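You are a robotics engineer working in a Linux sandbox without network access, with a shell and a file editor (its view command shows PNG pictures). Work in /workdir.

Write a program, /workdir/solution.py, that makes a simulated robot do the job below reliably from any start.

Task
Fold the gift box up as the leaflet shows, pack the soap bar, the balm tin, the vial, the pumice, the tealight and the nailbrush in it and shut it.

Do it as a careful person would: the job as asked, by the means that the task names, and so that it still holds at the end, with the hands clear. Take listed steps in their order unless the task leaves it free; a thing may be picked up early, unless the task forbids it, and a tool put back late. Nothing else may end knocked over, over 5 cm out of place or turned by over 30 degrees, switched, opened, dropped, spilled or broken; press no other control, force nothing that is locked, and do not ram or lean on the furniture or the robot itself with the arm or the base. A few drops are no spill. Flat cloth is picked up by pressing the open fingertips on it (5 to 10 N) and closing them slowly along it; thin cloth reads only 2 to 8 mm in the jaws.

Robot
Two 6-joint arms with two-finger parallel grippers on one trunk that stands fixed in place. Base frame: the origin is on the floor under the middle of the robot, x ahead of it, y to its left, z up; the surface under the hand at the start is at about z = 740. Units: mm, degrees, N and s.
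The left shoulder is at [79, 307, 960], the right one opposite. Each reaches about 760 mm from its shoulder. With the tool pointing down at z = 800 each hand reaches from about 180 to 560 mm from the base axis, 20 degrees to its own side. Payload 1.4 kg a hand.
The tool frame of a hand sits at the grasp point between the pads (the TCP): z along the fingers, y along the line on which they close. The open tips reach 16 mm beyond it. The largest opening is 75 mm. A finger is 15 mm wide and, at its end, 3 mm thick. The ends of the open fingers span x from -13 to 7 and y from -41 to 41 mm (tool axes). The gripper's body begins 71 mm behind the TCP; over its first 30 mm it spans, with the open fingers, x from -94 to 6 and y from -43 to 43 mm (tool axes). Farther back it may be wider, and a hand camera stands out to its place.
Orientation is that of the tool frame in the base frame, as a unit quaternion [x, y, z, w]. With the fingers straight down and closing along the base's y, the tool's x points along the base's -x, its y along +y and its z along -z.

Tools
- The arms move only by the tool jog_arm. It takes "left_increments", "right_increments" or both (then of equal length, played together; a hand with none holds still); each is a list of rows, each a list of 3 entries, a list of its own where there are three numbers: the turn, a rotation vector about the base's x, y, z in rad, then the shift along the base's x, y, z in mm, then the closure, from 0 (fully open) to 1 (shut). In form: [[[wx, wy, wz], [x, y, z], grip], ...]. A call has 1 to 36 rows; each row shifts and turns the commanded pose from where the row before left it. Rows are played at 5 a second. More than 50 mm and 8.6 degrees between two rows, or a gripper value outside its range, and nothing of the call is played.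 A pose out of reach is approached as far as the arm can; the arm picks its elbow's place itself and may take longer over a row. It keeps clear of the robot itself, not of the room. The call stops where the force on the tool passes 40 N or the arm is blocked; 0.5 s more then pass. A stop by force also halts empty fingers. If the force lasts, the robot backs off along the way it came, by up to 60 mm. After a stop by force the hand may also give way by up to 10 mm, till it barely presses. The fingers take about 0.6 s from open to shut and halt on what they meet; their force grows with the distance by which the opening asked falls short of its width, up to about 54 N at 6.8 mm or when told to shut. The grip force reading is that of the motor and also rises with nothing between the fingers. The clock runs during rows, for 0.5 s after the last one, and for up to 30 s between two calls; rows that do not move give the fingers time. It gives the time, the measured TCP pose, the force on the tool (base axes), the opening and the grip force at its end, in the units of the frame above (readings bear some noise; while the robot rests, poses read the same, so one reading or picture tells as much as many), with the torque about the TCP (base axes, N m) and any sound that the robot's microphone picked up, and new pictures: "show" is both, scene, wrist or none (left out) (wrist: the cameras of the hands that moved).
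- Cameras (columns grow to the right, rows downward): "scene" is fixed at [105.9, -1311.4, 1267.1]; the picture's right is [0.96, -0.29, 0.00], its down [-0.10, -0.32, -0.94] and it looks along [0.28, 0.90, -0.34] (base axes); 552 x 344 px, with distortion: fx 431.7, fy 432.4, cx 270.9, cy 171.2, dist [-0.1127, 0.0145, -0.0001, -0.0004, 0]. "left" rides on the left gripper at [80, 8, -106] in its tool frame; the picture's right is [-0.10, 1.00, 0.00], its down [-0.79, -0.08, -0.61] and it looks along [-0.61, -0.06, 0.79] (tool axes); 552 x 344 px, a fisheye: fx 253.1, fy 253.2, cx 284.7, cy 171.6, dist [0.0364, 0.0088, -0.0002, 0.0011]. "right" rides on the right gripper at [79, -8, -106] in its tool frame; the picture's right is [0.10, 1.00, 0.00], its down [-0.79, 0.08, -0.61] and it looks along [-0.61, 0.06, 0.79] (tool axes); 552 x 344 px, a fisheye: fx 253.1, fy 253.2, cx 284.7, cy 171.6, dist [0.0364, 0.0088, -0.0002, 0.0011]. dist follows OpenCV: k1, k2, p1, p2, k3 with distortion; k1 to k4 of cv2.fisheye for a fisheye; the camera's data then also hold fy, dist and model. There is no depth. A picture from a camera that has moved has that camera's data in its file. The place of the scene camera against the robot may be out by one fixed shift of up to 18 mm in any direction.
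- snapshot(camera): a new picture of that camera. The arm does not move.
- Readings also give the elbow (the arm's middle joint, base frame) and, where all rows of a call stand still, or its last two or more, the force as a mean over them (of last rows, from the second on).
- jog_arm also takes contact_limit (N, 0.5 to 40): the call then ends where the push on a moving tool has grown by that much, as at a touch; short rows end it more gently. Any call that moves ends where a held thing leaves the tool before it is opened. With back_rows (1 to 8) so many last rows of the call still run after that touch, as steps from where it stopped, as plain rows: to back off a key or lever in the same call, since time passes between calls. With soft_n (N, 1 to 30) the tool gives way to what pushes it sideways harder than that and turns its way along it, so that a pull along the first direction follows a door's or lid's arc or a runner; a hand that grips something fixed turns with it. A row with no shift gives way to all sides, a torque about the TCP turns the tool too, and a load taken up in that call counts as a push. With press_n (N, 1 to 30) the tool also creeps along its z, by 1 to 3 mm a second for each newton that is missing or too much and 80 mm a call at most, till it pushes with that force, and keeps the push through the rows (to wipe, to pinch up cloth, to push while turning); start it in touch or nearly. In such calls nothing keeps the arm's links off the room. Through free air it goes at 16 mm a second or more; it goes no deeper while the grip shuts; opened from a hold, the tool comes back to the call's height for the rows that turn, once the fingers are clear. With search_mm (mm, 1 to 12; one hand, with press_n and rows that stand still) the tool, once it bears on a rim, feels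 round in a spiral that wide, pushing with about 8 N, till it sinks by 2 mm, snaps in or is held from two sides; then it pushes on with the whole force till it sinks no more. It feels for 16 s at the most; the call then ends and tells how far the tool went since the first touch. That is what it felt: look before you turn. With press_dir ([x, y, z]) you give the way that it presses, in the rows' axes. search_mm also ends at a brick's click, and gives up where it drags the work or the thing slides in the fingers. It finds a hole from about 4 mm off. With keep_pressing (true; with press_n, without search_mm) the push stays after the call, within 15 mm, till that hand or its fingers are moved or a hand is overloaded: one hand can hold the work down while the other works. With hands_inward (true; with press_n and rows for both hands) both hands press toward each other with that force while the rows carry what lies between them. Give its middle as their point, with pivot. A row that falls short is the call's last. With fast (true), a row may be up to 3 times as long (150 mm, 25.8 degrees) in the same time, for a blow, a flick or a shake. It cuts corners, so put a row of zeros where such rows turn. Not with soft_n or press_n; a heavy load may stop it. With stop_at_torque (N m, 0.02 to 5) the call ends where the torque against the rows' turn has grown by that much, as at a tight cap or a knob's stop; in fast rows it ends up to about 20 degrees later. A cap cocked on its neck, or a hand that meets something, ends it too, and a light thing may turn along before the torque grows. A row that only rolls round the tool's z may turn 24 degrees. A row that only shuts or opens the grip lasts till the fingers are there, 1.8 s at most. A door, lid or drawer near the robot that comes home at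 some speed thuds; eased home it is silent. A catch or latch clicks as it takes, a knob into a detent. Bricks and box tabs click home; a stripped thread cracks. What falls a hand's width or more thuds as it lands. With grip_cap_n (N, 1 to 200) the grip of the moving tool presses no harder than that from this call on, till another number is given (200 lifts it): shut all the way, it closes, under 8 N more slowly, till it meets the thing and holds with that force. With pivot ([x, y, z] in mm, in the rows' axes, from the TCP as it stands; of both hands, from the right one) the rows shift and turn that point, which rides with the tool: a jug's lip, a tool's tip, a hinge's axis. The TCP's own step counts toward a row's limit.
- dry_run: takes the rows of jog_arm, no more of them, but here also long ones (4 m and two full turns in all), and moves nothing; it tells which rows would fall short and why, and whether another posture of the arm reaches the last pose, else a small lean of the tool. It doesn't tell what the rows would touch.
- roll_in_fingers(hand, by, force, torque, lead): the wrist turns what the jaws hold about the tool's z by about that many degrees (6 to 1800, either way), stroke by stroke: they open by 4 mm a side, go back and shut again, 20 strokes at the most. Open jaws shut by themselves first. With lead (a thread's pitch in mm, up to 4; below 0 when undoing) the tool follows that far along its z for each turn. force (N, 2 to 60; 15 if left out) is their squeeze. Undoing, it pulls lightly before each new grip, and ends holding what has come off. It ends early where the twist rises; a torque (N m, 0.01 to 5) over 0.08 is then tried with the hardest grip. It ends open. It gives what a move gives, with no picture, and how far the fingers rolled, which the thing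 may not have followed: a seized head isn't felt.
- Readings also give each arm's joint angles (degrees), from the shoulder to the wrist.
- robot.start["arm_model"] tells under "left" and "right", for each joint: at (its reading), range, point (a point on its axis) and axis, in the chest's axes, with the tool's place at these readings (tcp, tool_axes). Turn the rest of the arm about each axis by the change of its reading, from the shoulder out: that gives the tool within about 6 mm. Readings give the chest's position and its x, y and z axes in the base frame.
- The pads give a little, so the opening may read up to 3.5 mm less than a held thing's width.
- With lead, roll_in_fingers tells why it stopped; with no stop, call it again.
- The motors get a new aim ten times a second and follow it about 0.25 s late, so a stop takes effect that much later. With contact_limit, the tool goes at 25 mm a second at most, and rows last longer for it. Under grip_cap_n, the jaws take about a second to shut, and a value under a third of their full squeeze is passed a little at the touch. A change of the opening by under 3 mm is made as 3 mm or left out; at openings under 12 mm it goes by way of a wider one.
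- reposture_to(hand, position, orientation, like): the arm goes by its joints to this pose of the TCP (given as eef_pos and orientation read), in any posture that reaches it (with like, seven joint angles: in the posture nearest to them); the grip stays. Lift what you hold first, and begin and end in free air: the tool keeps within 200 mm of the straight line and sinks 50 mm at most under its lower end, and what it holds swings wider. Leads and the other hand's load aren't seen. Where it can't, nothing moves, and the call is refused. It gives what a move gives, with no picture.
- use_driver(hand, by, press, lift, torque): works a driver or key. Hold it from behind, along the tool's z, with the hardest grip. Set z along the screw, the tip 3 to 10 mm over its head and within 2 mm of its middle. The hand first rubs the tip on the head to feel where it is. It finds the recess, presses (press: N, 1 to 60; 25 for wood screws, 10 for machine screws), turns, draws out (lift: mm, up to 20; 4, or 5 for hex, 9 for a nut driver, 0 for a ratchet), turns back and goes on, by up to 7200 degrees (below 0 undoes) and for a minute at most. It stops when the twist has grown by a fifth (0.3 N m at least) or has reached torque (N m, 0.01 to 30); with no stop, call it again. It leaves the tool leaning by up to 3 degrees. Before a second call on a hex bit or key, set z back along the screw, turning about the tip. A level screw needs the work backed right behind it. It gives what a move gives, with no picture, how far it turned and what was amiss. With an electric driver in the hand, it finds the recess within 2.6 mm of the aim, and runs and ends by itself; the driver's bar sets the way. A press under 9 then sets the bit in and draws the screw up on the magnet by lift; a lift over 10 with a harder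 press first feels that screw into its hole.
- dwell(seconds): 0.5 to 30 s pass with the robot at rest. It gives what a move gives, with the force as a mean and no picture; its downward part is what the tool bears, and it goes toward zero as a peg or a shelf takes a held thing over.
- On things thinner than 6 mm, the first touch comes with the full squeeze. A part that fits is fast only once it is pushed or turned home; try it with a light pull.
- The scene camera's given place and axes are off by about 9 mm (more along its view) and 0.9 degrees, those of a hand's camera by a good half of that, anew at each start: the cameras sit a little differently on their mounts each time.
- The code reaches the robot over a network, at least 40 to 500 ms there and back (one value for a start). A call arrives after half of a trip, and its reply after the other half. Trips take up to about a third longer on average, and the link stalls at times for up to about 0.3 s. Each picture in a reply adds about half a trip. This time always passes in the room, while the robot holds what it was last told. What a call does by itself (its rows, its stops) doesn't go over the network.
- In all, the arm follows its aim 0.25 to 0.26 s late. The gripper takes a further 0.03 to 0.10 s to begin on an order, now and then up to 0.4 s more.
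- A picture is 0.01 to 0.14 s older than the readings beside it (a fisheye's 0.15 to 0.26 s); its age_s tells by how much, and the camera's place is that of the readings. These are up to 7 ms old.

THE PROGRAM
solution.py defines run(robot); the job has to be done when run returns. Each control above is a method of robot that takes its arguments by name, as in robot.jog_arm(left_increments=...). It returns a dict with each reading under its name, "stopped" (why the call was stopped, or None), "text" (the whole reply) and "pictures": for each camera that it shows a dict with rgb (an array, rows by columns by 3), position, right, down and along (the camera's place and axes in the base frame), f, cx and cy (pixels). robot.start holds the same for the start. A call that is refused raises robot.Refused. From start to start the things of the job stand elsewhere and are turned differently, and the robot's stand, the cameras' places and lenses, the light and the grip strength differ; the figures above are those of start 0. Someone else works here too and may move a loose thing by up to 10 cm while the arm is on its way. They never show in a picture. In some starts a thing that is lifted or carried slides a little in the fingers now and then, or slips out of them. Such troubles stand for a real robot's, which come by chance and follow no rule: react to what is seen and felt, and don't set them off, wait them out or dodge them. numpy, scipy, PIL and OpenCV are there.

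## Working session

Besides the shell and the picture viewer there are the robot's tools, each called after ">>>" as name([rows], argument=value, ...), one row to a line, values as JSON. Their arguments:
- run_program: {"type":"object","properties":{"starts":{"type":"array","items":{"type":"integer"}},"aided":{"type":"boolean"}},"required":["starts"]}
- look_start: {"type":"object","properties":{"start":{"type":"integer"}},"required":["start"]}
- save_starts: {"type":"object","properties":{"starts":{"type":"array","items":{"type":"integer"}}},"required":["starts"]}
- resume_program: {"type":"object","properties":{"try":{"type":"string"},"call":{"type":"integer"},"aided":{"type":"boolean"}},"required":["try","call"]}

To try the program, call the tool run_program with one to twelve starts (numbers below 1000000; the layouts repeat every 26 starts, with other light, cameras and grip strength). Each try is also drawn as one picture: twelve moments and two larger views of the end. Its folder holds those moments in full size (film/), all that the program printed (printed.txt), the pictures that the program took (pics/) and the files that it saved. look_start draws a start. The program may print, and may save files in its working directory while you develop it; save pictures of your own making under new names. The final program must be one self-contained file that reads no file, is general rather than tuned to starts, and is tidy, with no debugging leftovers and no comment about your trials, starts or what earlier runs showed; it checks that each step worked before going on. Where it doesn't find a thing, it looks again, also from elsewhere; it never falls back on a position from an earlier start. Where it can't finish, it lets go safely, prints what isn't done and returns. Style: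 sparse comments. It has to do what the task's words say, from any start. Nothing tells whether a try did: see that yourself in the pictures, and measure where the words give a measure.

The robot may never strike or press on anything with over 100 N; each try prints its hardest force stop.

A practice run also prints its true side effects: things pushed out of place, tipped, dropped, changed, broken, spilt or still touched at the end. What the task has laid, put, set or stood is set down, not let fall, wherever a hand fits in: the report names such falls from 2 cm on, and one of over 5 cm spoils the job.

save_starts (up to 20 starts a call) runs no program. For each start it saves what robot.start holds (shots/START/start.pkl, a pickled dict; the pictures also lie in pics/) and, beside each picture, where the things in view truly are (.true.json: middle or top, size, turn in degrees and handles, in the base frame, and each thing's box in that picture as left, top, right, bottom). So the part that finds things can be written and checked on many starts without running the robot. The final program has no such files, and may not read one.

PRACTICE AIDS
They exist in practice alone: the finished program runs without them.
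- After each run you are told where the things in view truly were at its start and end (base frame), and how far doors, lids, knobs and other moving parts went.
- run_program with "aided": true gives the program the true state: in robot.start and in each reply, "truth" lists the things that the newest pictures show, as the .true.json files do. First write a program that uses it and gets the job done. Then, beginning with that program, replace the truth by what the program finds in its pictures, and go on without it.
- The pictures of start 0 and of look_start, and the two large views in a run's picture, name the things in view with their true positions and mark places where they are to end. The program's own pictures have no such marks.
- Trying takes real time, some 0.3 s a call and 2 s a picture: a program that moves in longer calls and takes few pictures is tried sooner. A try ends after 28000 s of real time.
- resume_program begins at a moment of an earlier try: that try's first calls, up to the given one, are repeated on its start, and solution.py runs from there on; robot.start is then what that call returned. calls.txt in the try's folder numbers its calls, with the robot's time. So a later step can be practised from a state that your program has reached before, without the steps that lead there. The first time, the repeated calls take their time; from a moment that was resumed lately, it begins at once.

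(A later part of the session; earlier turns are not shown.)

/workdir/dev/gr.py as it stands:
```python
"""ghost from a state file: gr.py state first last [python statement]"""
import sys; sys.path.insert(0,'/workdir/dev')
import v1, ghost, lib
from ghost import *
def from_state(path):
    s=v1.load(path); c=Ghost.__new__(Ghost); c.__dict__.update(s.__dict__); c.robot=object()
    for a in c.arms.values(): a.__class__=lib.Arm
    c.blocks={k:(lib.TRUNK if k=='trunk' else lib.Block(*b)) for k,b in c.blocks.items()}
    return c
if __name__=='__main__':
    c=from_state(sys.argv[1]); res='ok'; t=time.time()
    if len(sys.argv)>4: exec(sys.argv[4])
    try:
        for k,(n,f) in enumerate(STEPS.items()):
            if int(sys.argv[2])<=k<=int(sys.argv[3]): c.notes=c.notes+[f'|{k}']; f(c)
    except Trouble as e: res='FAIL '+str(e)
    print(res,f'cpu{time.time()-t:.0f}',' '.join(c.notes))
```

```bash
cd /workdir; cat dev/devtools.py dev/build.py dev/ghost.py; cat dev/ed.py
```

```text
import pickle, os, time, traceback
np.set_printoptions(precision=1, suppress=True, linewidth=170)
LOG = None
def log(*a):
    global LOG
    if LOG is None: LOG = open('log.txt', 'w')
    print(*a, file=LOG, flush=True)

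def truth_of(reply):
    return {t['name'].replace('gift box ', ''): t for t in reply.get('truth', [])}

TN = {'front wall':'front','wall top':'top','inner wall':'inner','back wall':'back','lid':'lid','lid flap':'flap','left side':'sideL','right side':'sideR',
      'left front ear':'fearL','right front ear':'fearR','left back ear':'bearL','right back ear':'bearR','left lid wing':'wingL','right lid wing':'wingR'}

def true_angles(reply):
    return {TN[n]: t['now'] for n, t in truth_of(reply).items() if n in TN}

def true_box(reply):
    b = truth_of(reply).get('gift box')
    return vec(*b['centre'][:2], wrap(b['yaw'] + 90)) if b else None

def fmt(x, n=0): return ','.join(f'{c:.{n}f}' for c in x)

def tell(cell, tag, *arms, pt=TIP):
    r = cell.reply; b = truth_of(r).get('gift box')
    s = f"{tag} t{r.get('time',0):.0f} c{cell.robot.n}"
    for a in arms:
        p, R = cell.to_box(*a.pose()); g, Rg = cell.to_box(*a.true_chain(a.goal)[:2])
        k = pt if a is arms[-1] else TIP
        s += f" {a.name[0]} tip[{fmt(p+R@k)}] lag[{fmt(p+R@k-g-Rg@k)}] P[{fmt(rz(-cell.box[2])@a.pushing(k), 1)}] w{a.width:.1f}"
    if b and (np.abs(true_box(r) - cell.__dict__.get('told_box', 0)).max() > 0.5 or b['tilt']):
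        cell.told_box = true_box(r); s += f" box[{fmt(true_box(r), 1)}]" + (f" z{b['centre'][2]} tilt{b['tilt']}" if b['tilt'] else '')
    old = cell.__dict__.setdefault('told', {})
    new = {n: v for n, v in true_angles(r).items() if abs(v - old.get(n, 0)) > 1.4}; old.update(new)
    s += ' ' + ' '.join(f'{n}={v:.0f}' for n, v in new.items())
    log(s)

def overlay(pic, eye, axes, angles, found=None, S=2):
    im = cv2.resize(np.clip(pic.rgb[:, :, ::-1], 0, 255).astype(np.uint8), None, fx=S, fy=S, interpolation=cv2.INTER_CUBIC)
    fr = fold_frames(angles); P = rim_points(fr, RIM)[0]
    d = np.linalg.norm(P - eye, axis=1); vis = hits(fr, eye, unit(P - eye)).min(0) > d - 4
    X = (P - eye) @ axes
    for u, v in pic.pixels(X)[vis & (X[:, 2] > 5)]: cv2.circle(im, (int((u + .5) * S), int((v + .5) * S)), 1, (0, 140, 0), -1)
    for u, v in ([] if found is None else found): cv2.circle(im, (int((u + .5) * S), int((v + .5) * S)), 1, (0, 0, 255), -1)
    return im

class Spy:
    def __init__(s, robot, n=0): s.robot = robot; s.start = robot.start; s.Refused = robot.Refused; s.n = n
    def __getattr__(s, k):
        f = getattr(s.robot, k)
        def g(**kw):
            s.n += 1; r = f(**kw)
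            odd = [l for l in r.get('text', '').split('\n') if l and not l.startswith(('time', 'left_', 'right_', 'chest', 'truth', 'pictures', 'picture', 'left joints allow', 'stops so far', 'right joints allow', 'taken'))]
            if 'out of reach' in r.get('text', ''): log('   joints', r['left_joint angles'], r['right_joint angles'], r['left_grip_width'], r['right_grip_width'])
            if odd: log('   >>', s.n, ' | '.join(odd)[:220])
            return r
        return g

def freeze(o):
    if isinstance(o, Arm): return ('__arm', o.name)
    if isinstance(o, Picture): return ('__pic', {**o.__dict__, 'rgb': o.rgb.astype(np.float16)})
    if isinstance(o, tuple) and hasattr(o, '_fields'): return ('__nt', type(o).__name__, [freeze(x) for x in o])
    if isinstance(o, (list, tuple)): return type(o)(freeze(x) for x in o)
    if isinstance(o, dict): return {k: freeze(v) for k, v in o.items()}
    return o

def thaw(o, arms):
    if isinstance(o, tuple) and len(o) and isinstance(o[0], str):
        if o[0] == '__arm': return arms[o[1]]
        if o[0] == '__nt': return globals()[o[1]](*[thaw(x, arms) for x in o[2]])
        if o[0] == '__pic':
            p = Picture.__new__(Picture); p.__dict__.update(o[1]); p.rgb = p.rgb.astype(np.float32); return p
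    if isinstance(o, (list, tuple)): return type(o)(thaw(x, arms) for x in o)
    if isinstance(o, dict): return {k: thaw(v, arms) for k, v in o.items()}
    return o

def dump(cell, name):
    d = {k: v for k, v in cell.__dict__.items() if k not in ('robot', 'shots', 'last_fit') and not callable(v)}
    d['reply'] = {k: v for k, v in cell.reply.items() if k != 'pictures'}
    pickle.dump((freeze(d), {h: freeze(a.__dict__) for h, a in cell.arms.items()}, cell.robot.n), open(f'{name}.state', 'wb'))
    log('CHECKPOINT', name, 'call', cell.robot.n)

def restore(robot, path, cls):
    d, ad, n = pickle.load(open(path, 'rb')); cell = cls.__new__(cls)
    arms = {h: Arm.__new__(Arm) for h in ad}
    for h, a in ad.items(): arms[h].__dict__.update(thaw(a, arms))
    cell.__dict__.update(thaw(d, arms)); cell.shots = []; cell.blocks['trunk'] = TRUNK
    cell.robot = Spy(robot, n) if robot else None
    if robot is not None: cell.reply = robot.start
    return cell

class Dev(Job):
    def take(self, reply):
        rec = {a.name: (a.sent, a.goal + a.trim + a.bias) for a in self.arms.values()}
        with open('takes.pkl', 'ab') as f: pickle.dump((self.robot.n, rec, {k: v for k, v in reply.items() if k not in ('pictures', 'truth', 'text')}), f)
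        return super().take(reply)
    def tell(self, tag, arm=None, pt=TIP):
        if self.robot is None or tag.startswith('rehearsed'): return
        tell(self, tag, *([arm] if arm else []), pt=pt)
        if tag.startswith('TROUBLE'): print(f"  c{self.robot.n}", tag[:150])
    def note(self, arm, b):
        if self.robot: log(' plan', arm.name, *[None if o is None else np.round(o).astype(int).tolist() for o in b[1:]], f'{b[0]:.0f}')
    def saw(self, arm, pic, loose):
        f = self.last_fit; n = self.robot.n
        tb = true_box(self.reply); ta = true_angles(self.reply)
        log(' saw', n, arm.name, fmt(self.box), '' if tb is None else 'd' + fmt(self.box - tb, 1), f and f"n{f['count']} {f['share']:.2f}",
            ' '.join(f"{n}={self.angles[n]:.0f}±{f['spread'][n] if f else 0:.1f}" + (f"({ta[n]:.0f})" if n in ta else '') for n in loose))
        cv2.imwrite(f'saw{n:04d}.jpg', overlay(pic, *self.to_box(*arm.camera()), self.angles, f and f['found'], 1))
        pickle.dump((self.to_box(*arm.camera()), self.angles, ta), open(f'saw{n:04d}.pkl', 'wb'))
    def spotted(self, arm, pic, found, seen):
        T = truth_of(self.reply); n = self.robot.n
        log(' spotted', n, arm.name, ' '.join(f"{k[:4]}[{fmt(s.at)} {s.turn:.0f} {s.score:.2f}]" + (f"d{fmt(s.at[:2] - T[k]['centre'][:2])}" if k in T and 'centre' in T[k] else '') for k, s in found.items() if k in seen),
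            '| not', ' '.join(f'{k[:4]}{s.score:.2f}' for k, s in found.items() if k not in seen))
        im = np.clip(pic.rgb[:, :, ::-1], 0, 255).astype(np.uint8).copy(); eye, axes = arm.camera()
        for k in seen:
            s, t = found[k], THINGS[k]
            P = np.c_[corners(vec(t.long, t.wide) / 2) @ rz(s.turn)[:2, :2].T + s.at[:2], np.full(4, s.at[2] + t.mark)]
            cv2.polylines(im, [np.rint(pic.pixels((P - eye) @ axes)).astype(np.int32)], True, (0, 0, 255))
        cv2.imwrite(f'saw{n:04d}s.jpg', im)
        pickle.dump((freeze(pic), arm.camera(), self.box, {k: v for k, v in T.items() if k in THINGS}, true_box(self.reply), {k: tuple(s) for k, s in self.spots.items()}), open(f'saw{n:04d}s.pkl', 'wb'))

def pick(robot, pattern):
    import glob
    def miss(f):
        r = pickle.load(open(f, 'rb'))[0]['reply']
        return sum(np.abs(np.array(r[k]) - robot.start[k]).max() for k in ('left_eef_pos', 'right_eef_pos')) + 0.01 * abs(r['time'] - robot.start['time'])
    best = min(glob.glob(pattern), key=miss); log('FROM', best, miss(best))
    return best

def run(robot):
    src = globals().get('FROM')
    if src and '*' in src: src = pick(robot, src)
    if src: c = restore(robot, src, Dev); first = int(os.path.basename(src)[:2]) + 1
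    else: c = Dev(Spy(robot)); first = 0
    if src:
        [c.__dict__.setdefault(k, v) for k, v in dict(hidden_at=np.zeros(3), taken=[], upset=False).items()]
        for a in c.arms.values(): c.command_anew(a)
    if 'before' in globals(): before(c)
    names = list(STEPS); out = []; k = 0
    try:
        for k in range(first, globals().get('UPTO', len(names))):
            t = time.process_time(); log('=====', k, names[k])
            STEPS[names[k]](c); dump(c, f'{k:02d}')
            log('cpu', round(time.process_time() - t), 'angles', ' '.join(f'{n}={v:.0f}' for n, v in c.angles.items()))
            out.append(f"{k}:c{c.robot.n}t{c.reply['time']:.0f}")
        if 'after' in globals(): after(c)
    except Exception as e:
        print('FAILED at', k, repr(e)[:200]); log(traceback.format_exc())
        if not isinstance(e, (Trouble, robot.Refused)): print(traceback.format_exc()[-400:])
        c.back_off()
    c.stand_clear()
    print(' '.join(out))
import sys,glob
parts=sorted(glob.glob('/workdir/src/[a-y]_*.py'))
s=''.join(open(p).read() for p in parts)
open('/workdir/dev/lib.py','w').write(s)
if len(sys.argv)>1: s+='\n\n'+open('/workdir/dev/devtools.py').read()+'\n\n'+open(sys.argv[1]).read()
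else: s+=open('/workdir/src/z_run.py').read()
open('/workdir/solution.py','w').write(s)
import os,sys,pickle,time,traceback; sys.path.insert(0,'/workdir/dev')
import numpy as np
from lib import *
import lib
np.set_printoptions(precision=0,suppress=True,linewidth=170)
LAY=pickle.load(open('/workdir/dev/layouts.pkl','rb'))
class Rob:
    def __init__(s,i): s.start=pickle.load(open(f'/workdir/shots/{i}/start.pkl','rb'))
class Ghost(Job):
    rows=0; notes=[]; pics=0; verbose=False
    def play(self,tracks,rest=0,**o):
        n=max(len(t) for t in tracks.values())+rest; self.rows+=n+2.5
        for arm,t in tracks.items():
            if t: arm.goal,arm.grip,arm.bias=t[-1]; arm.q=arm.goal.copy(); arm.width=75*(1-arm.grip)
        return None
    def photograph(self,arm,goal=None):
        if goal is not None: self.travel(arm,goal,0.0,rest=2)
        self.pics+=1; self.shots=[Shot(arm,arm.q,None)]
    def glimpse_box(self,*a): pass
    def see_box(self,*a): return dict(share=1,count=100,spread=dict.fromkeys(CREASES,1))
    def expect(self,*a): pass
    def wait(self,s): self.rows+=5*s
    def lock_front(self,arm,pinch):
        super().lock_front(arm,pinch); self.clicks=2
    def carry(self,arm,name,take,put):
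        super().carry(arm,name,take,put)
        d=heading(put.R[:,0])-heading(take.R[:,0]); s=self.spots[name]
        self.set_spot(name,Spot(self.to_world(put.at)[0],s.turn+d,1))
    def spot_things(self,arm,pic,middle,reach):
        return [n for n,s in self.spots.items() if np.abs(s.at-middle)[:2].max()<reach]
    def slide_box(self,way):
        self.notes=self.notes+[f"slide{way[-1]}"]; super().slide_box(way)
    def tell(self,tag,*a):
        if self.robot and tag.startswith('TROUBLE'): self.notes=self.notes+['!'+tag[8:50]]
        if self.robot and self.verbose and tag.startswith('reh'): print(tag)
    def note(self,arm,b):
        if self.robot: self.notes=self.notes+[f"{arm.name[0]}{b[0]:.0f}"]
def ghost(i,cls=Ghost):
    c=cls(Rob(i)); L=pickle.loads(pickle.dumps(LAY[i%26])); G=np.array(eval(os.environ.get('GAUGE','0,0')),float)
    L['shirt']=L['shirt']+G
    for x in [L['box'],*L['boards'],*L['items'].values()]: x[:2]+=G
    c.box=L['box'].copy()
    c.boards=[Block(b[:2],b[2],BOARD,748) for b in L['boards']]
    at=L['shirt']+(198+146,-590)
    c.blocks.update(enumerate(c.boards+[Block(at,0,vec(146,250),TABLE+45),Block(at,0,vec(121,225),TABLE+120)]+[Block(p,0,vec(h,h),TABLE+z) for p in (L['shirt'],L['shirt']+(12,-1134)) for h,z in ((80,45),(55,120))]))
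    for n,it in L['items'].items(): c.set_spot([k for k in THINGS if n in k or k in n][0],Spot(vec(*it[:2],748),it[2],1))
    return c
def survey(starts=range(26),first=1,last=99,cls=Ghost):
    for i in starts:
        c=ghost(i,cls); t=time.time(); b0=c.box.copy(); res='ok'
        try:
            for k,(n,f) in enumerate(STEPS.items()):
                if first<=k<=last: c.notes=c.notes+[f'|{k}']; t1=time.time(); f(c); c.notes=c.notes+[f'({time.time()-t1:.0f}s)']*(time.time()-t1>20)
        except Trouble as e: res='FAIL '+str(e)
        print(i,b0,res,f'{c.rows/5:.0f}s p{c.pics} cpu{time.time()-t:.0f}',' '.join(c.notes).replace('.','').replace('  ',' '),flush=True)
if __name__=='__main__': survey([int(a) for a in sys.argv[1:]])
def sub(f,a,b,n=1):
    f='/workdir/'+f
    s=open(f).read(); assert s.count(a)==n,(f,a,s.count(a))
    open(f,'w').write(s.replace(a,b))
```

```bash
cd /workdir; ls runs | tail -15; awk '/===== 9/,0' runs/079_start350/log.txt | cut -c1-230 | head -90
```

```text
078_start330
078_start334
078_start336
079_start339
079_start340
079_start342
079_start344
079_start348
079_start349
079_start350
079_start352
079_start353
079_start357
079_start358
079_start359
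===== 9 pack the things
 spotted 401 right pumi[426,-385,748 94 0.83]d9,-6 teal[512,-366,748 0 0.88]d12,-6 | not soap0.07 balm0.23 vial0.16 nail0.30
 plan right [34, 0, 3] None 12
 spotted 404 right pumi[425,-385,748 94 0.77]d8,-6 | not soap0.07 balm0.16 vial0.17 teal0.12 nail0.24
around pumice t980 c409 r tip[95,-383,8] lag[-1,0,-0] P[0.1,-0.2,-0.3] w59.6 
gripped t984 c410 r tip[96,-383,8] lag[-0,0,-0] P[-0.1,0.0,-0.1] w35.5 
down t997 c417 r tip[32,-3,0] lag[-3,-3,-3] P[0.3,0.1,-0.9] w35.5 back=31 top=82
 saw 423 right 337,-3,-1 d6.9,-5.2,-0.5 n105 0.91 back=32±1.3(31) lid=12±1.9
 spotted 423 right pumi[368,-3,743 -2 0.80]d7,-3 | not soap0.03 balm0.01 vial0.09 teal0.10 nail0.27
 spotted 426 right teal[511,-367,748 0 0.91]d11,-7 nail[599,-348,748 110 0.36]d16,-6 | not soap0.08 balm0.18 vial0.17 pumi0.24
 plan right [-34, -56, 3] None 12
 spotted 429 right teal[510,-369,748 0 0.93]d10,-9 | not soap0.05 balm0.16 vial0.12 pumi0.15 nail0.19
around tealight t1027 c431 r tip[182,-360,8] lag[-0,1,0] P[0.1,-0.0,-0.4] w61.4 lid=14
gripped t1031 c432 r tip[182,-361,8] lag[0,1,0] P[-0.1,0.1,-0.9] w37.0 
down t1040 c436 r tip[-37,-58,0] lag[-4,-2,-3] P[0.0,-0.2,0.6] w37.0 
 saw 442 right 337,-3,-2 d7.2,-4.8,-0.6 n117 0.85 back=35±1.4(31) lid=7±3.1(14)
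 spotted 442 right teal[296,-62,743 0 0.87]d6,-4 pumi[368,-4,743 -2 0.79]d7,-4 | not soap0.04 balm0.01 vial0.08 nail0.23
 spotted 445 right nail[602,-351,748 110 0.59]d19,-9 | not soap0.06 balm0.18 vial0.14 pumi0.28 teal0.12
 plan right [28, -56, 3] None 12
 spotted 448 right nail[608,-356,748 108 0.57]d25,-14 | not soap0.07 balm0.16 vial0.16 pumi0.19 teal0.05
around nailbrush t1071 c451 r tip[280,-345,11] lag[-1,0,3] P[0.2,0.3,-0.7] w52.2 
gripped t1075 c452 r tip[280,-345,10] lag[-1,-0,2] P[-0.0,0.4,-0.5] w27.4 
   >> 454 stopped in row 13 (right hand): the arm was blocked; the commanded pose is now the measured one
TROUBLE a move was stopped: stopped in row 13 (right hand): the arm was blocked; the commanded pose is now the measured one t1082 c456 box[345.0,40.0,3.0] back=34
 spotted 462 right teal[315,-26,743 0 0.84]d8,-2 pumi[382,38,743 2 0.52]d7,-2 | not soap0.07 balm0.11 vial0.25 nail0.40
 spotted 465 right teal[315,-27,743 0 0.83]d8,-3 pumi[382,37,743 2 0.70]d7,-3 | not soap0.06 balm0.08 vial0.24 nail0.37
 spotted 468 right teal[315,-27,743 0 0.81]d8,-3 pumi[382,37,743 2 0.69]d7,-3 | not soap0.06 balm0.09 vial0.25 nail0.38
 spotted 471 right teal[314,-26,743 0 0.84]d7,-2 pumi[382,38,743 2 0.61]d7,-2 | not soap0.07 balm0.07 vial0.14 nail0.27
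 spotted 475 left teal[315,-26,743 0 0.83]d8,-2 pumi[383,38,743 2 0.74]d8,-2 | not soap0.06 balm0.04 vial0.15 nail0.25
 spotted 478 right  | not soap0.05 balm0.21 vial0.16 pumi0.20 teal0.05 nail0.25
 spotted 482 left vial[342,221,748 308 0.53]d10,-2 pumi[383,39,743 2 0.74]d8,-1 teal[315,-26,743 0 0.80]d8,-2 | not soap0.05 balm0.19 nail0.26
 spotted 486 right pumi[382,36,743 2 0.78]d7,-4 teal[314,-28,743 0 0.83]d7,-4 nail[348,-82,743 4 0.32]d7,10 | not soap0.05 balm0.06 vial0.13
 spotted 489 right teal[314,-26,743 0 0.85]d7,-2 nail[346,-97,743 8 0.38]d5,-5 | not soap0.06 balm0.04 vial0.13 pumi0.34
 plan right [28, -56, 3] None 9
 spotted 492 right teal[314,-27,743 0 0.59]d7,-3 nail[338,-97,743 6 0.38]d-3,-5 | not soap0.04 balm0.06 vial0.15 pumi0.17
   >> 497 stopped in row 5 (right hand): the force on the tool passed its limit at 45 N (the readings are from after the stop); the commanded pose is now the measured one
TROUBLE a move was stopped: stopped in row 5 (right hand): the force on the tool passed its limit at 45 N (the readings are from after the stop); the commanded pose is now the measured one t1162 c499 box[345.0,41.0,3.0] sideR=92
 spotted 505 right teal[315,-26,743 0 0.84]d7,-2 pumi[383,38,743 2 0.65]d7,-2 nail[343,-97,743 6 0.37]d2,-5 | not soap0.05 balm0.06 vial0.14
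 plan right [28, -56, 3] None 10
 spotted 508 right nail[339,-97,743 6 0.39]d-2,-5 teal[313,-27,743 0 0.44]d5,-3 | not soap0.05 balm0.05 vial0.13 pumi0.18
around nailbrush t1185 c513 r tip[8,-96,5] lag[3,-2,2] P[0.3,1.9,-2.8] w51.8 box[345.0,52.0,4.0] 
gripped t1189 c514 r tip[5,-88,1] lag[1,6,-2] P[-0.3,-0.3,1.5] w18.5 
TROUBLE the right hand does not feel the nailbrush between its fingers t1189 c514 
 spotted 520 right teal[315,-13,743 0 0.82]d8,-3 | not soap0.09 balm0.08 vial0.27 pumi0.26 nail0.33
 spotted 523 right teal[314,-13,743 0 0.76]d7,-3 pumi[381,53,743 2 0.52]d5,-1 nail[339,-91,743 8 0.32]d-1,-4 | not soap0.11 balm0.07 vial0.16
 spotted 526 right teal[315,-14,743 0 0.83]d8,-4 nail[343,-90,743 2 0.34]d3,-3 pumi[383,45,743 -6 0.41]d7,-9 | not soap0.05 balm0.06 vial0.17
 plan right [28, -56, 3] None 6
 spotted 529 right nail[336,-91,743 8 0.35]d-4,-4 | not soap0.07 balm0.08 vial0.21 pumi0.26 teal0.21
around nailbrush t1224 c533 r tip[-1,-91,3] lag[-2,-3,-0] P[0.4,0.6,-1.0] w51.4 box[345.0,53.0,4.0] 
gripped t1228 c534 r tip[0,-89,1] lag[-1,-1,-2] P[-0.3,-0.2,1.1] w18.5 
TROUBLE the right hand does not feel the nailbrush between its fingers t1228 c534 
 spotted 540 right teal[315,-13,743 0 0.83]d8,-3 nail[346,-96,743 4 0.37]d5,-6 pumi[383,45,743 -6 0.39]d7,-10 | not soap0.05 balm0.04 vial0.13
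 plan right [28, -56, 3] None 10
 spotted 543 right nail[337,-94,743 4 0.37]d-4,-4 | not soap0.06 balm0.05 vial0.14 pumi0.15 teal0.04
around nailbrush t1252 c546 r tip[2,-95,8] lag[-0,-4,5] P[1.1,1.2,-4.4] w51.4 
gripped t1257 c547 r tip[2,-91,2] lag[-1,-0,-1] P[-0.1,-0.4,0.8] w18.5 
TROUBLE the right hand does not feel the nailbrush between its fingers t1257 c547 
Traceback (most recent call last):
  File "solution.py", line 2434, in run
    STEPS[names[k]](c); dump(c, f'{k:02d}')
    ~~~~~~~~~~~~~~~^^^
  File "solution.py", line 2259, in pack_all
    self.repeat(partial(self.pack, name), lambda failed: name in self.packed, tries=7)
    ~~~~~~~~~~~^^^^^^^^^^^^^^^^^^^^^^^^^^^^^^^^^^^^^^^^^^^^^^^^^^^^^^^^^^^^^^^^^^^^^^^
  File "solution.py", line 2179, in repeat
    raise trouble or Trouble("it did not come out as it should")
  File "solution.py", line 2164, in attempt
    act()
    ~~~^^
  File "solution.py", line 2152, in pack
    self.carry(arm, name, take, put)
    ~~~~~~~~~~^^^^^^^^^^^^^^^^^^^^^^
  File "solution.py", line 2100, in carry
    self.expect(arm, width - 7, width + 4, "the " + name)
    ~~~~~~~~~~~^^^^^^^^^^^^^^^^^^^^^^^^^^^^^^^^^^^^^^^^^^
  File "solution.py", line 892, in expect
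    raise Trouble(f"the {arm.name} hand does not feel {what} between its fingers")
<run_path>.Trouble: the right hand does not feel the nailbrush between its fingers
```

```bash
cd /workdir; awk '/===== 9/,0' runs/079_start359/log.txt | cut -c1-230 | head -70; echo; for s in 339 340 342 344 348 349 352 353 357 358; do echo == $s; awk '/===== 10/,0' runs/079_start$s/log.txt | grep -E '^(over|pinched|low|17|180|off)' | cut -c1-170; done | head -110
```

```text
===== 9 pack the things
 spotted 366 right nail[466,-316,748 108 0.72]d6,-1 teal[550,-298,748 0 0.90]d7,-1 | not soap0.05 balm0.20 vial0.15 pumi0.22
 plan right [-22, -56, 3] None 12
 spotted 369 right nail[466,-314,748 108 0.72]d6,1 | not soap0.06 balm0.20 vial0.17 pumi0.21 teal0.06
around nailbrush t884 c374 r tip[137,-312,6] lag[-2,-0,-2] P[-0.4,-0.0,1.3] w51.7 back=33
gripped t888 c375 r tip[138,-312,6] lag[-1,-0,-2] P[-0.3,0.0,0.2] w27.4 
down t899 c381 r tip[-26,-60,-0] lag[-4,-4,-3] P[0.1,0.4,-0.1] w27.4 top=84
 saw 387 right 331,-0,-1 d1.3,0.9,-0.2 n148 0.77 back=33±1.2(34) lid=10±1.5
 spotted 387 right nail[302,-61,743 -2 0.73]d1,-0 | not soap0.04 balm0.04 vial0.09 pumi0.17 teal0.10
 spotted 390 right teal[550,-298,748 0 0.92]d7,-1 pumi[634,-280,748 94 0.63] | not soap0.07 balm0.19 vial0.22 nail0.27
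 plan right [40, -56, 3] None 10
 spotted 393 right teal[548,-298,748 0 0.91]d5,-1 | not soap0.05 balm0.18 vial0.14 pumi0.14 nail0.20
around tealight t930 c398 r tip[220,-293,7] lag[-3,0,-1] P[0.1,0.1,0.2] w61.9 
gripped t934 c399 r tip[222,-293,7] lag[-0,0,-1] P[-0.3,0.1,0.6] w36.9 
down t946 c406 r tip[35,-61,1] lag[-5,-5,-2] P[0.5,0.4,-1.7] w36.9 bearL=87
 saw 412 right 332,-1,-1 d1.3,-1.1,-0.3 n143 0.80 back=31±1.2(34) lid=14±1.5
 spotted 412 right nail[304,-61,743 0 0.70]d2,-1 teal[364,-63,743 0 0.88]d3,-1 | not soap0.04 balm0.03 vial0.12 pumi0.15
 spotted 415 right pumi[631,-278,748 94 0.75] | not soap0.06 balm0.19 vial0.18 teal0.06 nail0.24
 plan right [145, -311, 8] None 12
 spotted 418 right pumi[634,-280,748 94 0.71]d8,0 | not soap0.08 balm0.20 vial0.19 teal0.06 nail0.29
around pumice t976 c423 r tip[307,-271,7] lag[-1,0,-1] P[-1.3,0.0,1.1] w74.9 box[331.0,0.0,-1.0] 
gripped t979 c424 r tip[308,-272,7] lag[-0,-0,-1] P[-0.3,0.4,-0.1] w55.9 
TROUBLE the right hand does not feel the pumice between its fingers t979 c424 
 spotted 430 right pumi[631,-279,748 94 0.76]d4,1 | not soap0.05 balm0.18 vial0.18 teal0.07 nail0.24
 plan right [145, -311, 8] None 12
 spotted 433 right pumi[634,-280,748 94 0.72]d7,0 | not soap0.07 balm0.19 vial0.19 teal0.06 nail0.28
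around pumice t1002 c438 r tip[307,-271,7] lag[-1,0,-1] P[-0.3,0.1,0.1] w74.9 
gripped t1006 c439 r tip[307,-271,7] lag[-1,0,-1] P[-0.4,0.2,0.3] w55.9 
TROUBLE the right hand does not feel the pumice between its fingers t1006 c439 
 spotted 445 right pumi[631,-279,748 94 0.78]d4,1 | not soap0.07 balm0.23 vial0.19 teal0.05 nail0.25
 plan right [145, -311, 8] None 12
 spotted 448 right pumi[633,-279,748 94 0.71]d6,1 | not soap0.08 balm0.19 vial0.19 teal0.06 nail0.28
around pumice t1029 c453 r tip[306,-271,7] lag[-1,-0,-1] P[-0.7,0.2,0.4] w74.9 
gripped t1033 c454 r tip[308,-271,7] lag[1,0,-1] P[-0.8,0.1,0.2] w55.9 
TROUBLE the right hand does not feel the pumice between its fingers t1033 c454 
 spotted 460 right pumi[631,-277,748 94 0.78]d4,1 | not soap0.06 balm0.22 vial0.19 teal0.05 nail0.24
 plan right [145, -311, 8] None 12
 spotted 463 right pumi[633,-278,748 94 0.70]d6,0 | not soap0.09 balm0.20 vial0.19 teal0.06 nail0.26
around pumice t1057 c468 r tip[306,-270,7] lag[-2,-0,-1] P[-1.2,-0.1,0.9] w74.9 
gripped t1060 c469 r tip[307,-270,7] lag[0,-1,-1] P[-0.6,0.0,-0.0] w55.9 
TROUBLE the right hand does not feel the pumice between its fingers t1060 c469 
 spotted 475 right pumi[631,-278,748 94 0.75]d4,0 | not soap0.08 balm0.24 vial0.19 teal0.09 nail0.25
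 plan right [145, -311, 8] None 12
 spotted 478 right pumi[633,-279,748 94 0.72]d6,-1 | not soap0.09 balm0.21 vial0.18 teal0.06 nail0.24
around pumice t1083 c482 r tip[305,-271,7] lag[-2,0,-1] P[-0.4,0.0,0.1] w74.9 
gripped t1086 c483 r tip[306,-272,7] lag[-1,-1,-1] P[-0.9,0.1,0.5] w55.9 
TROUBLE the right hand does not feel the pumice between its fingers t1086 c483 
 spotted 489 right pumi[632,-280,748 94 0.76]d4,-1 | not soap0.07 balm0.22 vial0.19 teal0.07 nail0.24
 plan right [145, -311, 8] None 12
 spotted 492 right pumi[634,-280,748 94 0.71]d6,-1 | not soap0.08 balm0.20 vial0.19 teal0.06 nail0.26
around pumice t1109 c496 r tip[308,-272,7] lag[-0,-0,-1] P[-0.8,0.1,0.2] w74.9 
gripped t1113 c497 r tip[309,-272,7] lag[0,-0,-1] P[0.1,0.3,-0.9] w55.9 
TROUBLE the right hand does not feel the pumice between its fingers t1113 c497 
 spotted 503 right pumi[636,-280,748 94 0.58]d8,0 | not soap0.08 balm0.17 vial0.21 teal0.09 nail0.27
 plan right [145, -311, 8] None 12
 spotted 506 right pumi[634,-281,748 94 0.73]d6,-1 | not soap0.08 balm0.21 vial0.19 teal0.06 nail0.26
around pumice t1136 c511 r tip[305,-273,7] lag[-3,-0,-1] P[-0.1,0.2,-0.3] w74.9 
gripped t1139 c512 r tip[308,-273,7] lag[-0,-1,-1] P[-0.8,0.3,0.1] w55.9 
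TROUBLE the right hand does not feel the pumice between its fingers t1139 c512 
Traceback (most recent call last):
  File "solution.py", line 2434, in run
    STEPS[names[k]](c); dump(c, f'{k:02d}')
    ~~~~~~~~~~~~~~~^^^
  File "solution.py", line 2259, in pack_all
    self.repeat(partial(self.pack, name), lambda failed: name in self.packed, tries=7)
    ~~~~~~~~~~~^^^^^^^^^^^^^^^^^^^^^^^^^^^^^^^^^^^^^^^^^^^^^^^^^^^^^^^^^^^^^^^^^^^^^^^
  File "solution.py", line 2179, in repeat
    raise trouble or Trouble("it did not come out as it should")
  File "solution.py", line 2164, in attempt
    act()

== 339
over t1274 c519 r tip[-29,-31,96] lag[1,-1,-1] P[-1.0,0.4,-0.1] w72.0 box[326.0,-12.0,-6.0] lid=65
pinched t1280 c523 r tip[-33,-33,92] lag[-3,-3,-5] P[-0.6,-0.0,0.8] w26.6 box[336.0,-13.0,-4.0] flap=91 lid=76
low t1284 c525 r tip[-37,-33,71] lag[0,-3,-4] P[-1.8,0.1,-0.1] w28.7 box[338.0,-13.0,-4.0] flap=95 lid=84
170 2.5 -3 t1286 c526 r tip[-36,-32,70] lag[1,-2,-3] P[-2.1,0.3,0.4] w40.9 box[332.0,-14.0,-5.0] flap=92
171 2.5 -1 t1288 c527 r tip[-34,-32,69] lag[4,-2,-1] P[-1.5,0.5,-0.6] w60.1 box[333.0,-14.0,-5.0] 
176 3 -4 t1290 c528 r tip[-36,-32,57] lag[4,-2,-4] P[-1.6,0.1,0.1] w60.1 flap=90 lid=89
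180 5 -6 t1291 c529 r tip[-39,-32,46] lag[1,-2,-6] P[-1.1,0.1,-0.8] w60.1 flap=88 lid=92
180 14 -8 t1293 c530 r tip[-40,-33,44] lag[-0,-3,-8] P[-1.2,0.1,-9.5] w60.2 
off t1310 c532 r tip[-36,-29,113] lag[2,1,-2] P[-1.3,0.5,1.7] w60.1 box[332.0,-14.0,-5.0] 
== 340
over t1280 c520 l tip[-32,27,96] lag[-2,-3,-2] P[-0.0,0.2,-2.1] w71.8 box[330.0,-2.0,1.0] lid=65
pinched t1286 c524 l tip[-36,31,91] lag[-6,1,-7] P[1.4,0.0,-1.0] w27.8 box[339.0,-2.0,-1.0] flap=95 lid=76
low t1290 c526 l tip[-42,32,70] lag[-4,2,-5] P[1.9,-0.2,-2.3] w27.5 box[340.0,-2.0,-1.0] flap=93 lid=85
170 2.5 -3 t1292 c527 l tip[-39,29,70] lag[-2,-1,-3] P[-0.1,-0.0,-2.0] w40.5 box[332.0,0.0,1.0] 
171 2.5 -3 t1294 c528 l tip[-38,28,68] lag[1,-2,-3] P[-0.6,0.1,-1.8] w60.5 
176 3 -3 t1296 c529 l tip[-39,28,57] lag[1,-2,-3] P[-0.2,0.2,-2.4] w60.5 flap=90 lid=90
180 5 -7 t1298 c530 l tip[-41,28,46] lag[-2,-2,-7] P[-0.2,0.3,-2.4] w60.5 flap=88 lid=92
180 14 -8 t1300 c531 l tip[-42,28,44] lag[-3,-2,-8] P[-0.4,0.4,-10.9] w60.5 
off t1316 c533 l tip[-39,27,113] lag[-2,-3,-2] P[-0.3,-0.2,0.0] w60.5 
== 342
over t1308 c553 r tip[-30,-30,96] lag[-0,0,-2] P[-0.9,0.1,-0.4] w71.6 box[329.0,2.0,-3.0] top=83 lid=65
pinched t1313 c557 r tip[-34,-32,92] lag[-4,-2,-6] P[0.1,0.2,0.4] w28.1 box[336.0,1.0,-1.0] flap=101 lid=75
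low t1317 c559 r tip[-40,-32,69] lag[-3,-2,-6] P[-0.2,0.2,-0.2] w27.7 box[339.0,1.0,-1.0] flap=95 lid=85
170 2.5 -2 t1319 c560 r tip[-37,-29,70] lag[1,1,-2] P[-1.6,0.1,-0.3] w40.3 box[334.0,1.0,-2.0] flap=92 lid=83
171 2.5 -3 t1321 c561 r tip[-35,-29,68] lag[3,1,-3] P[-1.4,0.1,-0.3] w59.8 
176 3 -5 t1323 c562 r tip[-37,-29,56] lag[3,1,-5] P[-1.2,-0.1,0.0] w59.8 flap=90 lid=90
180 5 -7 t1324 c563 r tip[-39,-29,46] lag[1,1,-7] P[-0.7,-0.1,-1.7] w59.8 flap=88 lid=92
180 14 -8 t1326 c564 r tip[-40,-29,44] lag[-0,1,-8] P[-0.7,-0.1,-10.4] w59.8 
off t1343 c566 r tip[-36,-29,113] lag[1,1,-2] P[-0.9,0.6,1.1] w59.8 
== 344
over t1187 c534 l tip[-31,31,100] lag[-1,1,3] P[-0.2,-0.0,-2.0] w71.8 box[328.0,1.0,0.0] lid=63
pinched t1193 c538 l tip[-35,33,95] lag[-5,3,-3] P[0.9,-0.1,-0.8] w28.3 box[335.0,1.0,-1.0] flap=100 lid=74
low t1197 c540 l tip[-42,33,69] lag[-4,3,-5] P[0.3,-0.0,-0.5] w28.3 box[338.0,1.0,-1.0] flap=94 lid=85
170 2.5 1 t1198 c541 l tip[-38,31,74] lag[-1,1,1] P[-0.2,-0.2,-2.7] w40.6 box[337.0,1.0,-1.0] lid=82
171 2.5 1 t1200 c542 l tip[-37,30,72] lag[2,0,1] P[-0.8,-0.1,-2.3] w59.8 
176 3 -0 t1202 c543 l tip[-38,31,60] lag[1,1,-0] P[-0.7,-0.1,-2.4] w59.8 flap=91 lid=87
180 5 -4 t1203 c544 l tip[-41,32,49] lag[-1,2,-4] P[-0.4,-0.0,-2.9] w59.8 flap=90 lid=91
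180 14 -8 t1205 c545 l tip[-42,31,44] lag[-2,1,-8] P[-1.0,0.2,-9.7] w59.8 wingL=88
off t1221 c547 l tip[-40,29,116] lag[-2,-1,2] P[-0.1,-0.3,-0.6] w59.8 box[336.0,1.0,-1.0] 
== 348
over t1136 c506 r tip[-32,-30,96] lag[-2,-0,-1] P[-0.8,-0.2,-0.2] w72.0 box[332.0,-13.0,-2.0] lid=65
pinched t1142 c510 r tip[-38,-33,92] lag[-8,-3,-6] P[2.3,-0.1,-2.0] w27.6 box[340.0,-14.0,1.0] flap=95 lid=76
low t1145 c512 r tip[-42,-33,70] lag[-5,-3,-5] P[1.9,0.5,-1.8] w27.4 box[343.0,-13.0,1.0] flap=92 lid=85
170 2.5 -2 t1147 c513 r tip[-40,-29,71] lag[-2,1,-2] P[0.1,-0.4,-3.1] w39.8 box[335.0,-14.0,-1.0] 
171 2.5 -2 t1149 c514 r tip[-37,-29,69] lag[1,1,-2] P[-0.9,-0.1,-1.6] w60.0 
176 3 -3 t1150 c515 r tip[-39,-28,58] lag[0,2,-3] P[-0.6,-0.3,-1.7] w60.0 flap=90 lid=89
180 5 -4 t1152 c516 r tip[-41,-28,48] lag[-1,2,-4] P[-0.3,-0.5,-3.0] w60.0 lid=92 wingR=88
180 14 -8 t1154 c517 r tip[-43,-29,44] lag[-4,1,-8] P[-0.5,-0.6,-10.4] w60.0 flap=88
off t1170 c519 r tip[-39,-29,113] lag[-2,1,-2] P[-0.9,0.3,1.3] w59.8 
== 349
over t1323 c529 r tip[-31,-31,97] lag[-1,-1,-1] P[-1.1,-0.0,-0.0] w71.8 box[354.0,-10.0,-1.0] lid=66 inner=92
pinched t1329 c533 r tip[-35,-35,91] lag[-5,-5,-7] P[-0.4,-0.0,0.8] w28.6 box[357.0,-11.0,-1.0] flap=94 lid=76
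low t1333 c535 r tip[-41,-34,72] lag[-3,-4,-3] P[0.8,0.2,-1.5] w28.3 box[358.0,-11.0,-1.0] lid=84
170 2.5 -2 t1335 c536 r tip[-38,-31,71] lag[-0,-1,-2] P[-1.7,-0.3,-0.5] w40.3 box[356.0,-11.0,-1.0] flap=93
171 2.5 -1 t1337 c537 r tip[-36,-30,70] lag[2,0,-1] P[-1.0,0.2,-1.3] w59.5 box[356.0,-11.0,-2.0] 
176 3 -2 t1339 c538 r tip[-38,-30,59] lag[2,-0,-2] P[-1.0,-0.0,-0.9] w59.5 flap=90 lid=89
180 5 -4 t1341 c539 r tip[-41,-31,48] lag[-1,-1,-4] P[-0.9,-0.4,-1.3] w59.5 lid=92
180 14 -8 t1342 c540 r tip[-42,-30,44] lag[-2,-0,-8] P[-1.1,-0.4,-8.9] w59.8 flap=88
off t1359 c542 r tip[-38,-30,113] lag[-1,-0,-2] P[-0.9,0.5,1.8] w59.5 
== 352
over t1248 c506 r tip[-33,-29,98] lag[-3,1,1] P[-0.1,-0.4,-1.9] w72.0 box[346.0,-3.0,-1.0] top=83 lid=66
pinched t1254 c510 r tip[-37,-33,94] lag[-7,-3,-4] P[2.2,0.0,-1.8] w28.8 box[350.0,-4.0,0.0] flap=88 lid=75
low t1258 c512 r tip[-42,-32,72] lag[-4,-2,-2] P[2.4,0.5,-2.5] w28.8 box[352.0,-4.0,0.0] flap=94 lid=84
170 2.5 -2 t1260 c513 r tip[-42,-30,71] lag[-5,0,-2] P[0.8,-0.4,-3.1] w40.8 box[345.0,-5.0,-1.0] flap=92
171 2.5 -2 t1262 c514 r tip[-39,-30,69] lag[-0,0,-2] P[-0.9,-0.2,-1.0] w60.4 
176 3 -2 t1264 c515 r tip[-41,-30,59] lag[-1,-0,-2] P[-0.2,-0.4,-2.2] w60.4 flap=90 lid=88
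180 5 -5 t1266 c516 r tip[-43,-30,48] lag[-3,-0,-5] P[-0.3,-0.5,-2.5] w60.4 flap=89 lid=92
180 14 -8 t1267 c517 r tip[-45,-30,44] lag[-5,-0,-8] P[-0.2,-0.6,-10.9] w60.4 wingR=88
off t1284 c519 r tip[-42,-29,115] lag[-4,1,-0] P[-0.0,0.0,-0.1] w60.4 flap=87
== 353
over t1261 c512 l tip[-31,31,96] lag[-1,1,-2] P[-0.8,-0.1,-0.0] w71.8 box[349.0,2.0,2.0] lid=66
pinched t1268 c516 l tip[-36,34,90] lag[-6,4,-7] P[0.3,-0.1,0.2] w27.1 box[356.0,2.0,0.0] flap=92 lid=76
low t1271 c518 l tip[-40,33,71] lag[-3,3,-4] P[0.5,0.1,-1.8] w26.9 box[358.0,2.0,0.0] flap=96 lid=84
170 2.5 -1 t1273 c519 l tip[-37,30,72] lag[0,-0,-1] P[-1.4,0.2,-1.0] w39.8 box[351.0,3.0,1.0] flap=92 lid=83
171 2.5 -3 t1275 c520 l tip[-37,30,68] lag[1,0,-3] P[-1.4,-0.0,0.1] w60.3 lid=84
176 3 -5 t1277 c521 l tip[-39,31,56] lag[1,1,-5] P[-1.2,0.3,0.4] w60.3 flap=89 lid=90
180 5 -7 t1278 c522 l tip[-41,30,46] lag[-2,0,-7] P[-0.8,0.4,-1.2] w60.3 lid=92 wingL=88
180 14 -9 t1280 c523 l tip[-43,30,44] lag[-3,0,-9] P[-0.9,0.3,-9.3] w60.3 
off t1297 c525 l tip[-38,30,112] lag[-0,0,-3] P[-1.4,-0.4,2.7] w60.3 flap=87
== 357
over t1332 c586 l tip[-31,29,96] lag[-1,-1,-1] P[-0.5,0.1,-1.5] w71.7 box[336.0,-1.0,1.0] lid=65
pinched t1337 c590 l tip[-36,32,91] lag[-6,2,-7] P[1.3,-0.1,-0.9] w27.5 box[340.0,0.0,0.0] flap=106 lid=76
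low t1341 c592 l tip[-40,32,69] lag[-3,2,-6] P[0.5,-0.2,-1.1] w27.2 box[345.0,0.0,0.0] flap=102 lid=85
170 2.5 -3 t1343 c593 l tip[-39,29,69] lag[-1,-1,-3] P[-0.7,0.2,-1.7] w40.5 box[338.0,1.0,2.0] flap=92
171 2.5 -3 t1345 c594 l tip[-37,29,68] lag[1,-1,-3] P[-1.0,0.1,-1.1] w60.2 
176 3 -3 t1346 c595 l tip[-38,29,57] lag[1,-1,-3] P[-0.7,0.1,-1.7] w60.2 flap=90 lid=89
180 5 -6 t1348 c596 l tip[-41,29,46] lag[-1,-1,-6] P[-0.5,0.3,-2.5] w60.2 flap=88 lid=92
180 14 -8 t1350 c597 l tip[-42,30,44] lag[-3,-0,-8] P[-0.4,0.2,-11.1] w60.5 
off t1366 c599 l tip[-37,28,112] lag[1,-2,-3] P[-0.8,-0.5,0.9] w60.2 
== 358
over t1198 c522 r tip[-31,-32,98] lag[-1,-2,-0] P[-0.7,0.2,-0.7] w72.0 box[327.0,-13.0,-3.0] top=85 lid=63
pinched t1203 c526 r tip[-35,-34,93] lag[-5,-4,-5] P[0.5,0.4,-0.1] w27.6 box[332.0,-14.0,-1.0] flap=122 lid=74
low t1207 c528 r tip[-41,-33,68] lag[-3,-3,-6] P[-0.3,0.1,-0.1] w27.8 box[335.0,-14.0,-1.0] flap=120 lid=84
170 2.5 -3 t1209 c529 r tip[-39,-33,69] lag[-1,-3,-3] P[-1.2,0.2,-1.2] w39.6 box[334.0,-14.0,-1.0] flap=92
171 2.5 -1 t1211 c530 r tip[-36,-31,70] lag[2,-1,-1] P[-1.3,0.2,-1.3] w60.5 box[326.0,-14.0,-3.0] lid=82
176 3 -2 t1212 c531 r tip[-38,-31,58] lag[2,-1,-2] P[-1.2,0.1,-1.0] w60.5 flap=90 lid=88
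180 5 -6 t1214 c532 r tip[-41,-31,47] lag[-1,-1,-6] P[-0.9,-0.2,-1.5] w60.5 flap=88 lid=92
180 14 -7 t1215 c533 r tip[-41,-31,45] lag[-2,-1,-7] P[-0.9,-0.1,-10.1] w60.7 
off t1232 c535 r tip[-38,-30,114] lag[-1,-0,-1] P[-0.7,0.6,0.7] w60.5 
```

```bash
cd /workdir; cat dev/t60.py; python dev/t60.py 079_start350 right 446 457; grep -nE '^ *(44[6-9]|45[0-7]) ' runs/079_start350/calls.txt | cut -c1-250
```

```text
import sys,glob,re; sys.path.insert(0,'/workdir/dev')
from gr import *
np.set_printoptions(precision=1,suppress=True,linewidth=200)
def load_takes(p):
    out=[]
    with open(p,'rb') as f:
        while True:
            try: out.append(pickle.load(f))
            except EOFError: return out
run,side,a,b=sys.argv[1],sys.argv[2],int(sys.argv[3]),int(sys.argv[4])
c=from_state(sorted(glob.glob(run+'/0*.state'))[-1]); arm=c.arms[side]
print('errors',arm.errors,'box',c.box)
for n,rec,r in load_takes(run+'/takes.pkl'):
    if a<=n<=b:
        q=np.array(r[side+'_joint angles'])[arm.used]
        print(n,r['time'],'q',q,'cmd-q',rec[side][1]-q,'p',r[side+'_eef_pos'],'true',arm.pose(q=q)[0],'F',r[side+'_contact_force'],r[side+'_grip_width'],r['stopped'])
446:446 1063.4 s jog_arm
447:447 1065.4 s dwell
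448:448 1065.5 s snapshot
449:449 1068.5 s jog_arm
450:450 1069.4 s jog_arm
451:451 1071.3 s jog_arm
452:452 1075.2 s jog_arm
453:453 1076.8 s jog_arm
454:454 1080.7 s jog_arm
455:455 1081.5 s reposture_to
456:456 1082.4 s reposture_to
457:457 1083.9 s jog_armTraceback (most recent call last):
  File "/workdir/dev/t60.py", line 11, in <module>
    c=from_state(sorted(glob.glob(run+'/0*.state'))[-1]); arm=c.arms[side]
                 ~~~~~~~~~~~~~~~~~~~~~~~~~~~~~~~~~~^^^^
IndexError: list index out of range
```

```bash
cd /workdir; python dev/t60.py runs/079_start350 right 446 459; ls runs/079_start350 | head -30; cat runs/079_start350/printed.txt | head -20
```

```text
errors [  0.1   0.5  -0.7  -6.1  -0.8  -3.    0.   -0.   -0.6  -0.4  -0.2 -18.1  -7.6   2.3   0.6  -0.   -0.4  -9.2   1.3   8.5] box [338.7   0.3  -1.5]
446 1063.4 q [ -3.9  68.9  31.1  71.5 104.8  65.5] cmd-q [ 0.1 -1.7  3.1 -2.3  0.4  0.3] p [594.7, -340.5, 826.2] true [ 599.6 -346.9  836.1] F [6.9, -0.1, 0.7] 51.8 None
447 1065.4 q [ -3.9  67.4  34.   69.5 104.9  65.9] cmd-q [ 0.1 -0.2  0.2 -0.3  0.3 -0.1] p [595.2, -340.9, 826.8] true [ 600.2 -347.1  836.9] F [-0.4, 0.2, -0.2] 51.8 None
449 1068.5 q [ -4.4  70.5  37.4  63.2 105.   65.4] cmd-q [-0.2  0.4 -0.4 -0.1 -0.  -0.5] p [598.6, -346.4, 784.9] true [ 603.6 -353.2  794.8] F [-7.4, 0.1, 0.6] 51.8 None
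450 1069.4 q [ -4.4  71.3  35.3  64.2 105.   64.9] cmd-q [-0.2 -0.3  1.1 -0.9 -0.2 -0.2] p [600.9, -346.5, 787.0] true [ 606.  -353.5  797.2] F [3.0, 0.6, 0.7] 51.8 None
451 1071.3 q [ -4.4  71.5  40.7  58.5 105.   64.9] cmd-q [-0.1  0.9 -0.1 -0.4 -0.2 -0.2] p [598.8, -346.4, 762.1] true [ 604.6 -353.6  771.9] F [-1.5, 0.0, 1.5] 52.2 None
452 1075.2 q [ -4.4  71.4  41.1  58.1 105.1  64.7] cmd-q [-0.1  1.  -0.5  0.  -0.3  0. ] p [599.0, -346.4, 760.9] true [ 604.5 -354.   771.1] F [-2.1, 0.2, 1.7] 27.4 None
453 1076.8 q [ -4.5  73.   29.1  72.  104.9  64.7] cmd-q [-0.1 -1.9 -0.5 -0.8 -0.1 -0.1] p [589.1, -346.3, 799.0] true [ 594.3 -353.2  807.3] F [5.2, -0.1, -1.4] 27.4 None
454 1080.7 q [ 35.9  22.9 112.2  32.3  95.3  37.5] cmd-q [ 0.2  0.1 -3.8  1.4  0.1  0.3] p [342.5, -81.7, 827.8] true [344.8 -71.2 834.4] F [-3.7, -2.6, -2.0] 27.4 stopped in row 13 (right hand): the arm was blocked; the commanded pose is now the measured one
455 1081.5 q [ 35.9  22.8 112.5  33.   95.9  37.6] cmd-q [ 0.2  0.2 -4.1  0.7 -0.5  0.2] p [339.4, -85.9, 826.8] true [342.1 -75.3 833.1] F [-5.1, -3.8, -1.3] 27.4 None
456 1082.4 q [ 36.   22.8 113.5  33.   96.1  37.6] cmd-q [-0.1  0.  -1.  -0.  -0.2  0. ] p [334.4, -89.6, 823.5] true [336.8 -79.1 828.6] F [-3.3, -3.4, -1.1] 27.4 None
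457 1083.9 q [ 35.8  22.8 112.8  33.1  95.9  37.5] cmd-q [ 0.1  0.  -0.3 -0.1 -0.   0.1] p [338.3, -87.5, 826.0] true [340.6 -77.3 831.7] F [-0.3, -0.4, -0.4] 43.7 None
458 1085.8 q [ 36.1  18.6 110.8  39.   95.9  37.6] cmd-q [ 0.2 -0.1 -0.5  0.2  0.1  0.4] p [334.3, -88.6, 856.8] true [336.1 -77.5 862.8] F [0.4, 0.1, 0.1] 43.7 None
459 1088.3 q [ 33.1  10.8 110.4  47.   95.4  34.9] cmd-q [-0.2 -0.2 -0.5  0.3 -0.7 -0.3] p [326.2, -115.1, 899.3] true [ 329.2 -105.1  906. ] F [0.2, 0.2, -1.5] 43.7 None
00.state
01.state
02.state
03.state
04.state
05.state
06.state
07.state
08.state
calls.txt
film
film.png
log.txt
pics
printed.txt
saw0015.jpg
saw0015.pkl
saw0018.jpg
saw0018.pkl
saw0021.jpg
saw0021.pkl
saw0024.jpg
saw0024.pkl
saw0027.jpg
saw0027.pkl
saw0030.jpg
saw0030.pkl
saw0034.jpg
saw0034.pkl
saw0037.jpg
  c456 TROUBLE a move was stopped: stopped in row 13 (right hand): the arm was blocked; the commanded pose is now the measured one
  c499 TROUBLE a move was stopped: stopped in row 5 (right hand): the force on the tool passed its limit at 45 N (the readings are from after the stop); the 
  c514 TROUBLE the right hand does not feel the nailbrush between its fingers
  c534 TROUBLE the right hand does not feel the nailbrush between its fingers
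  c547 TROUBLE the right hand does not feel the nailbrush between its fingers
FAILED at 9 Trouble('the right hand does not feel the nailbrush between its fingers')
0:c77t153 1:c128t281 2:c242t562 3:c257t600 4:c290t666 5:c303t701 6:c336t781 7:c376t895 8:c397t957
```

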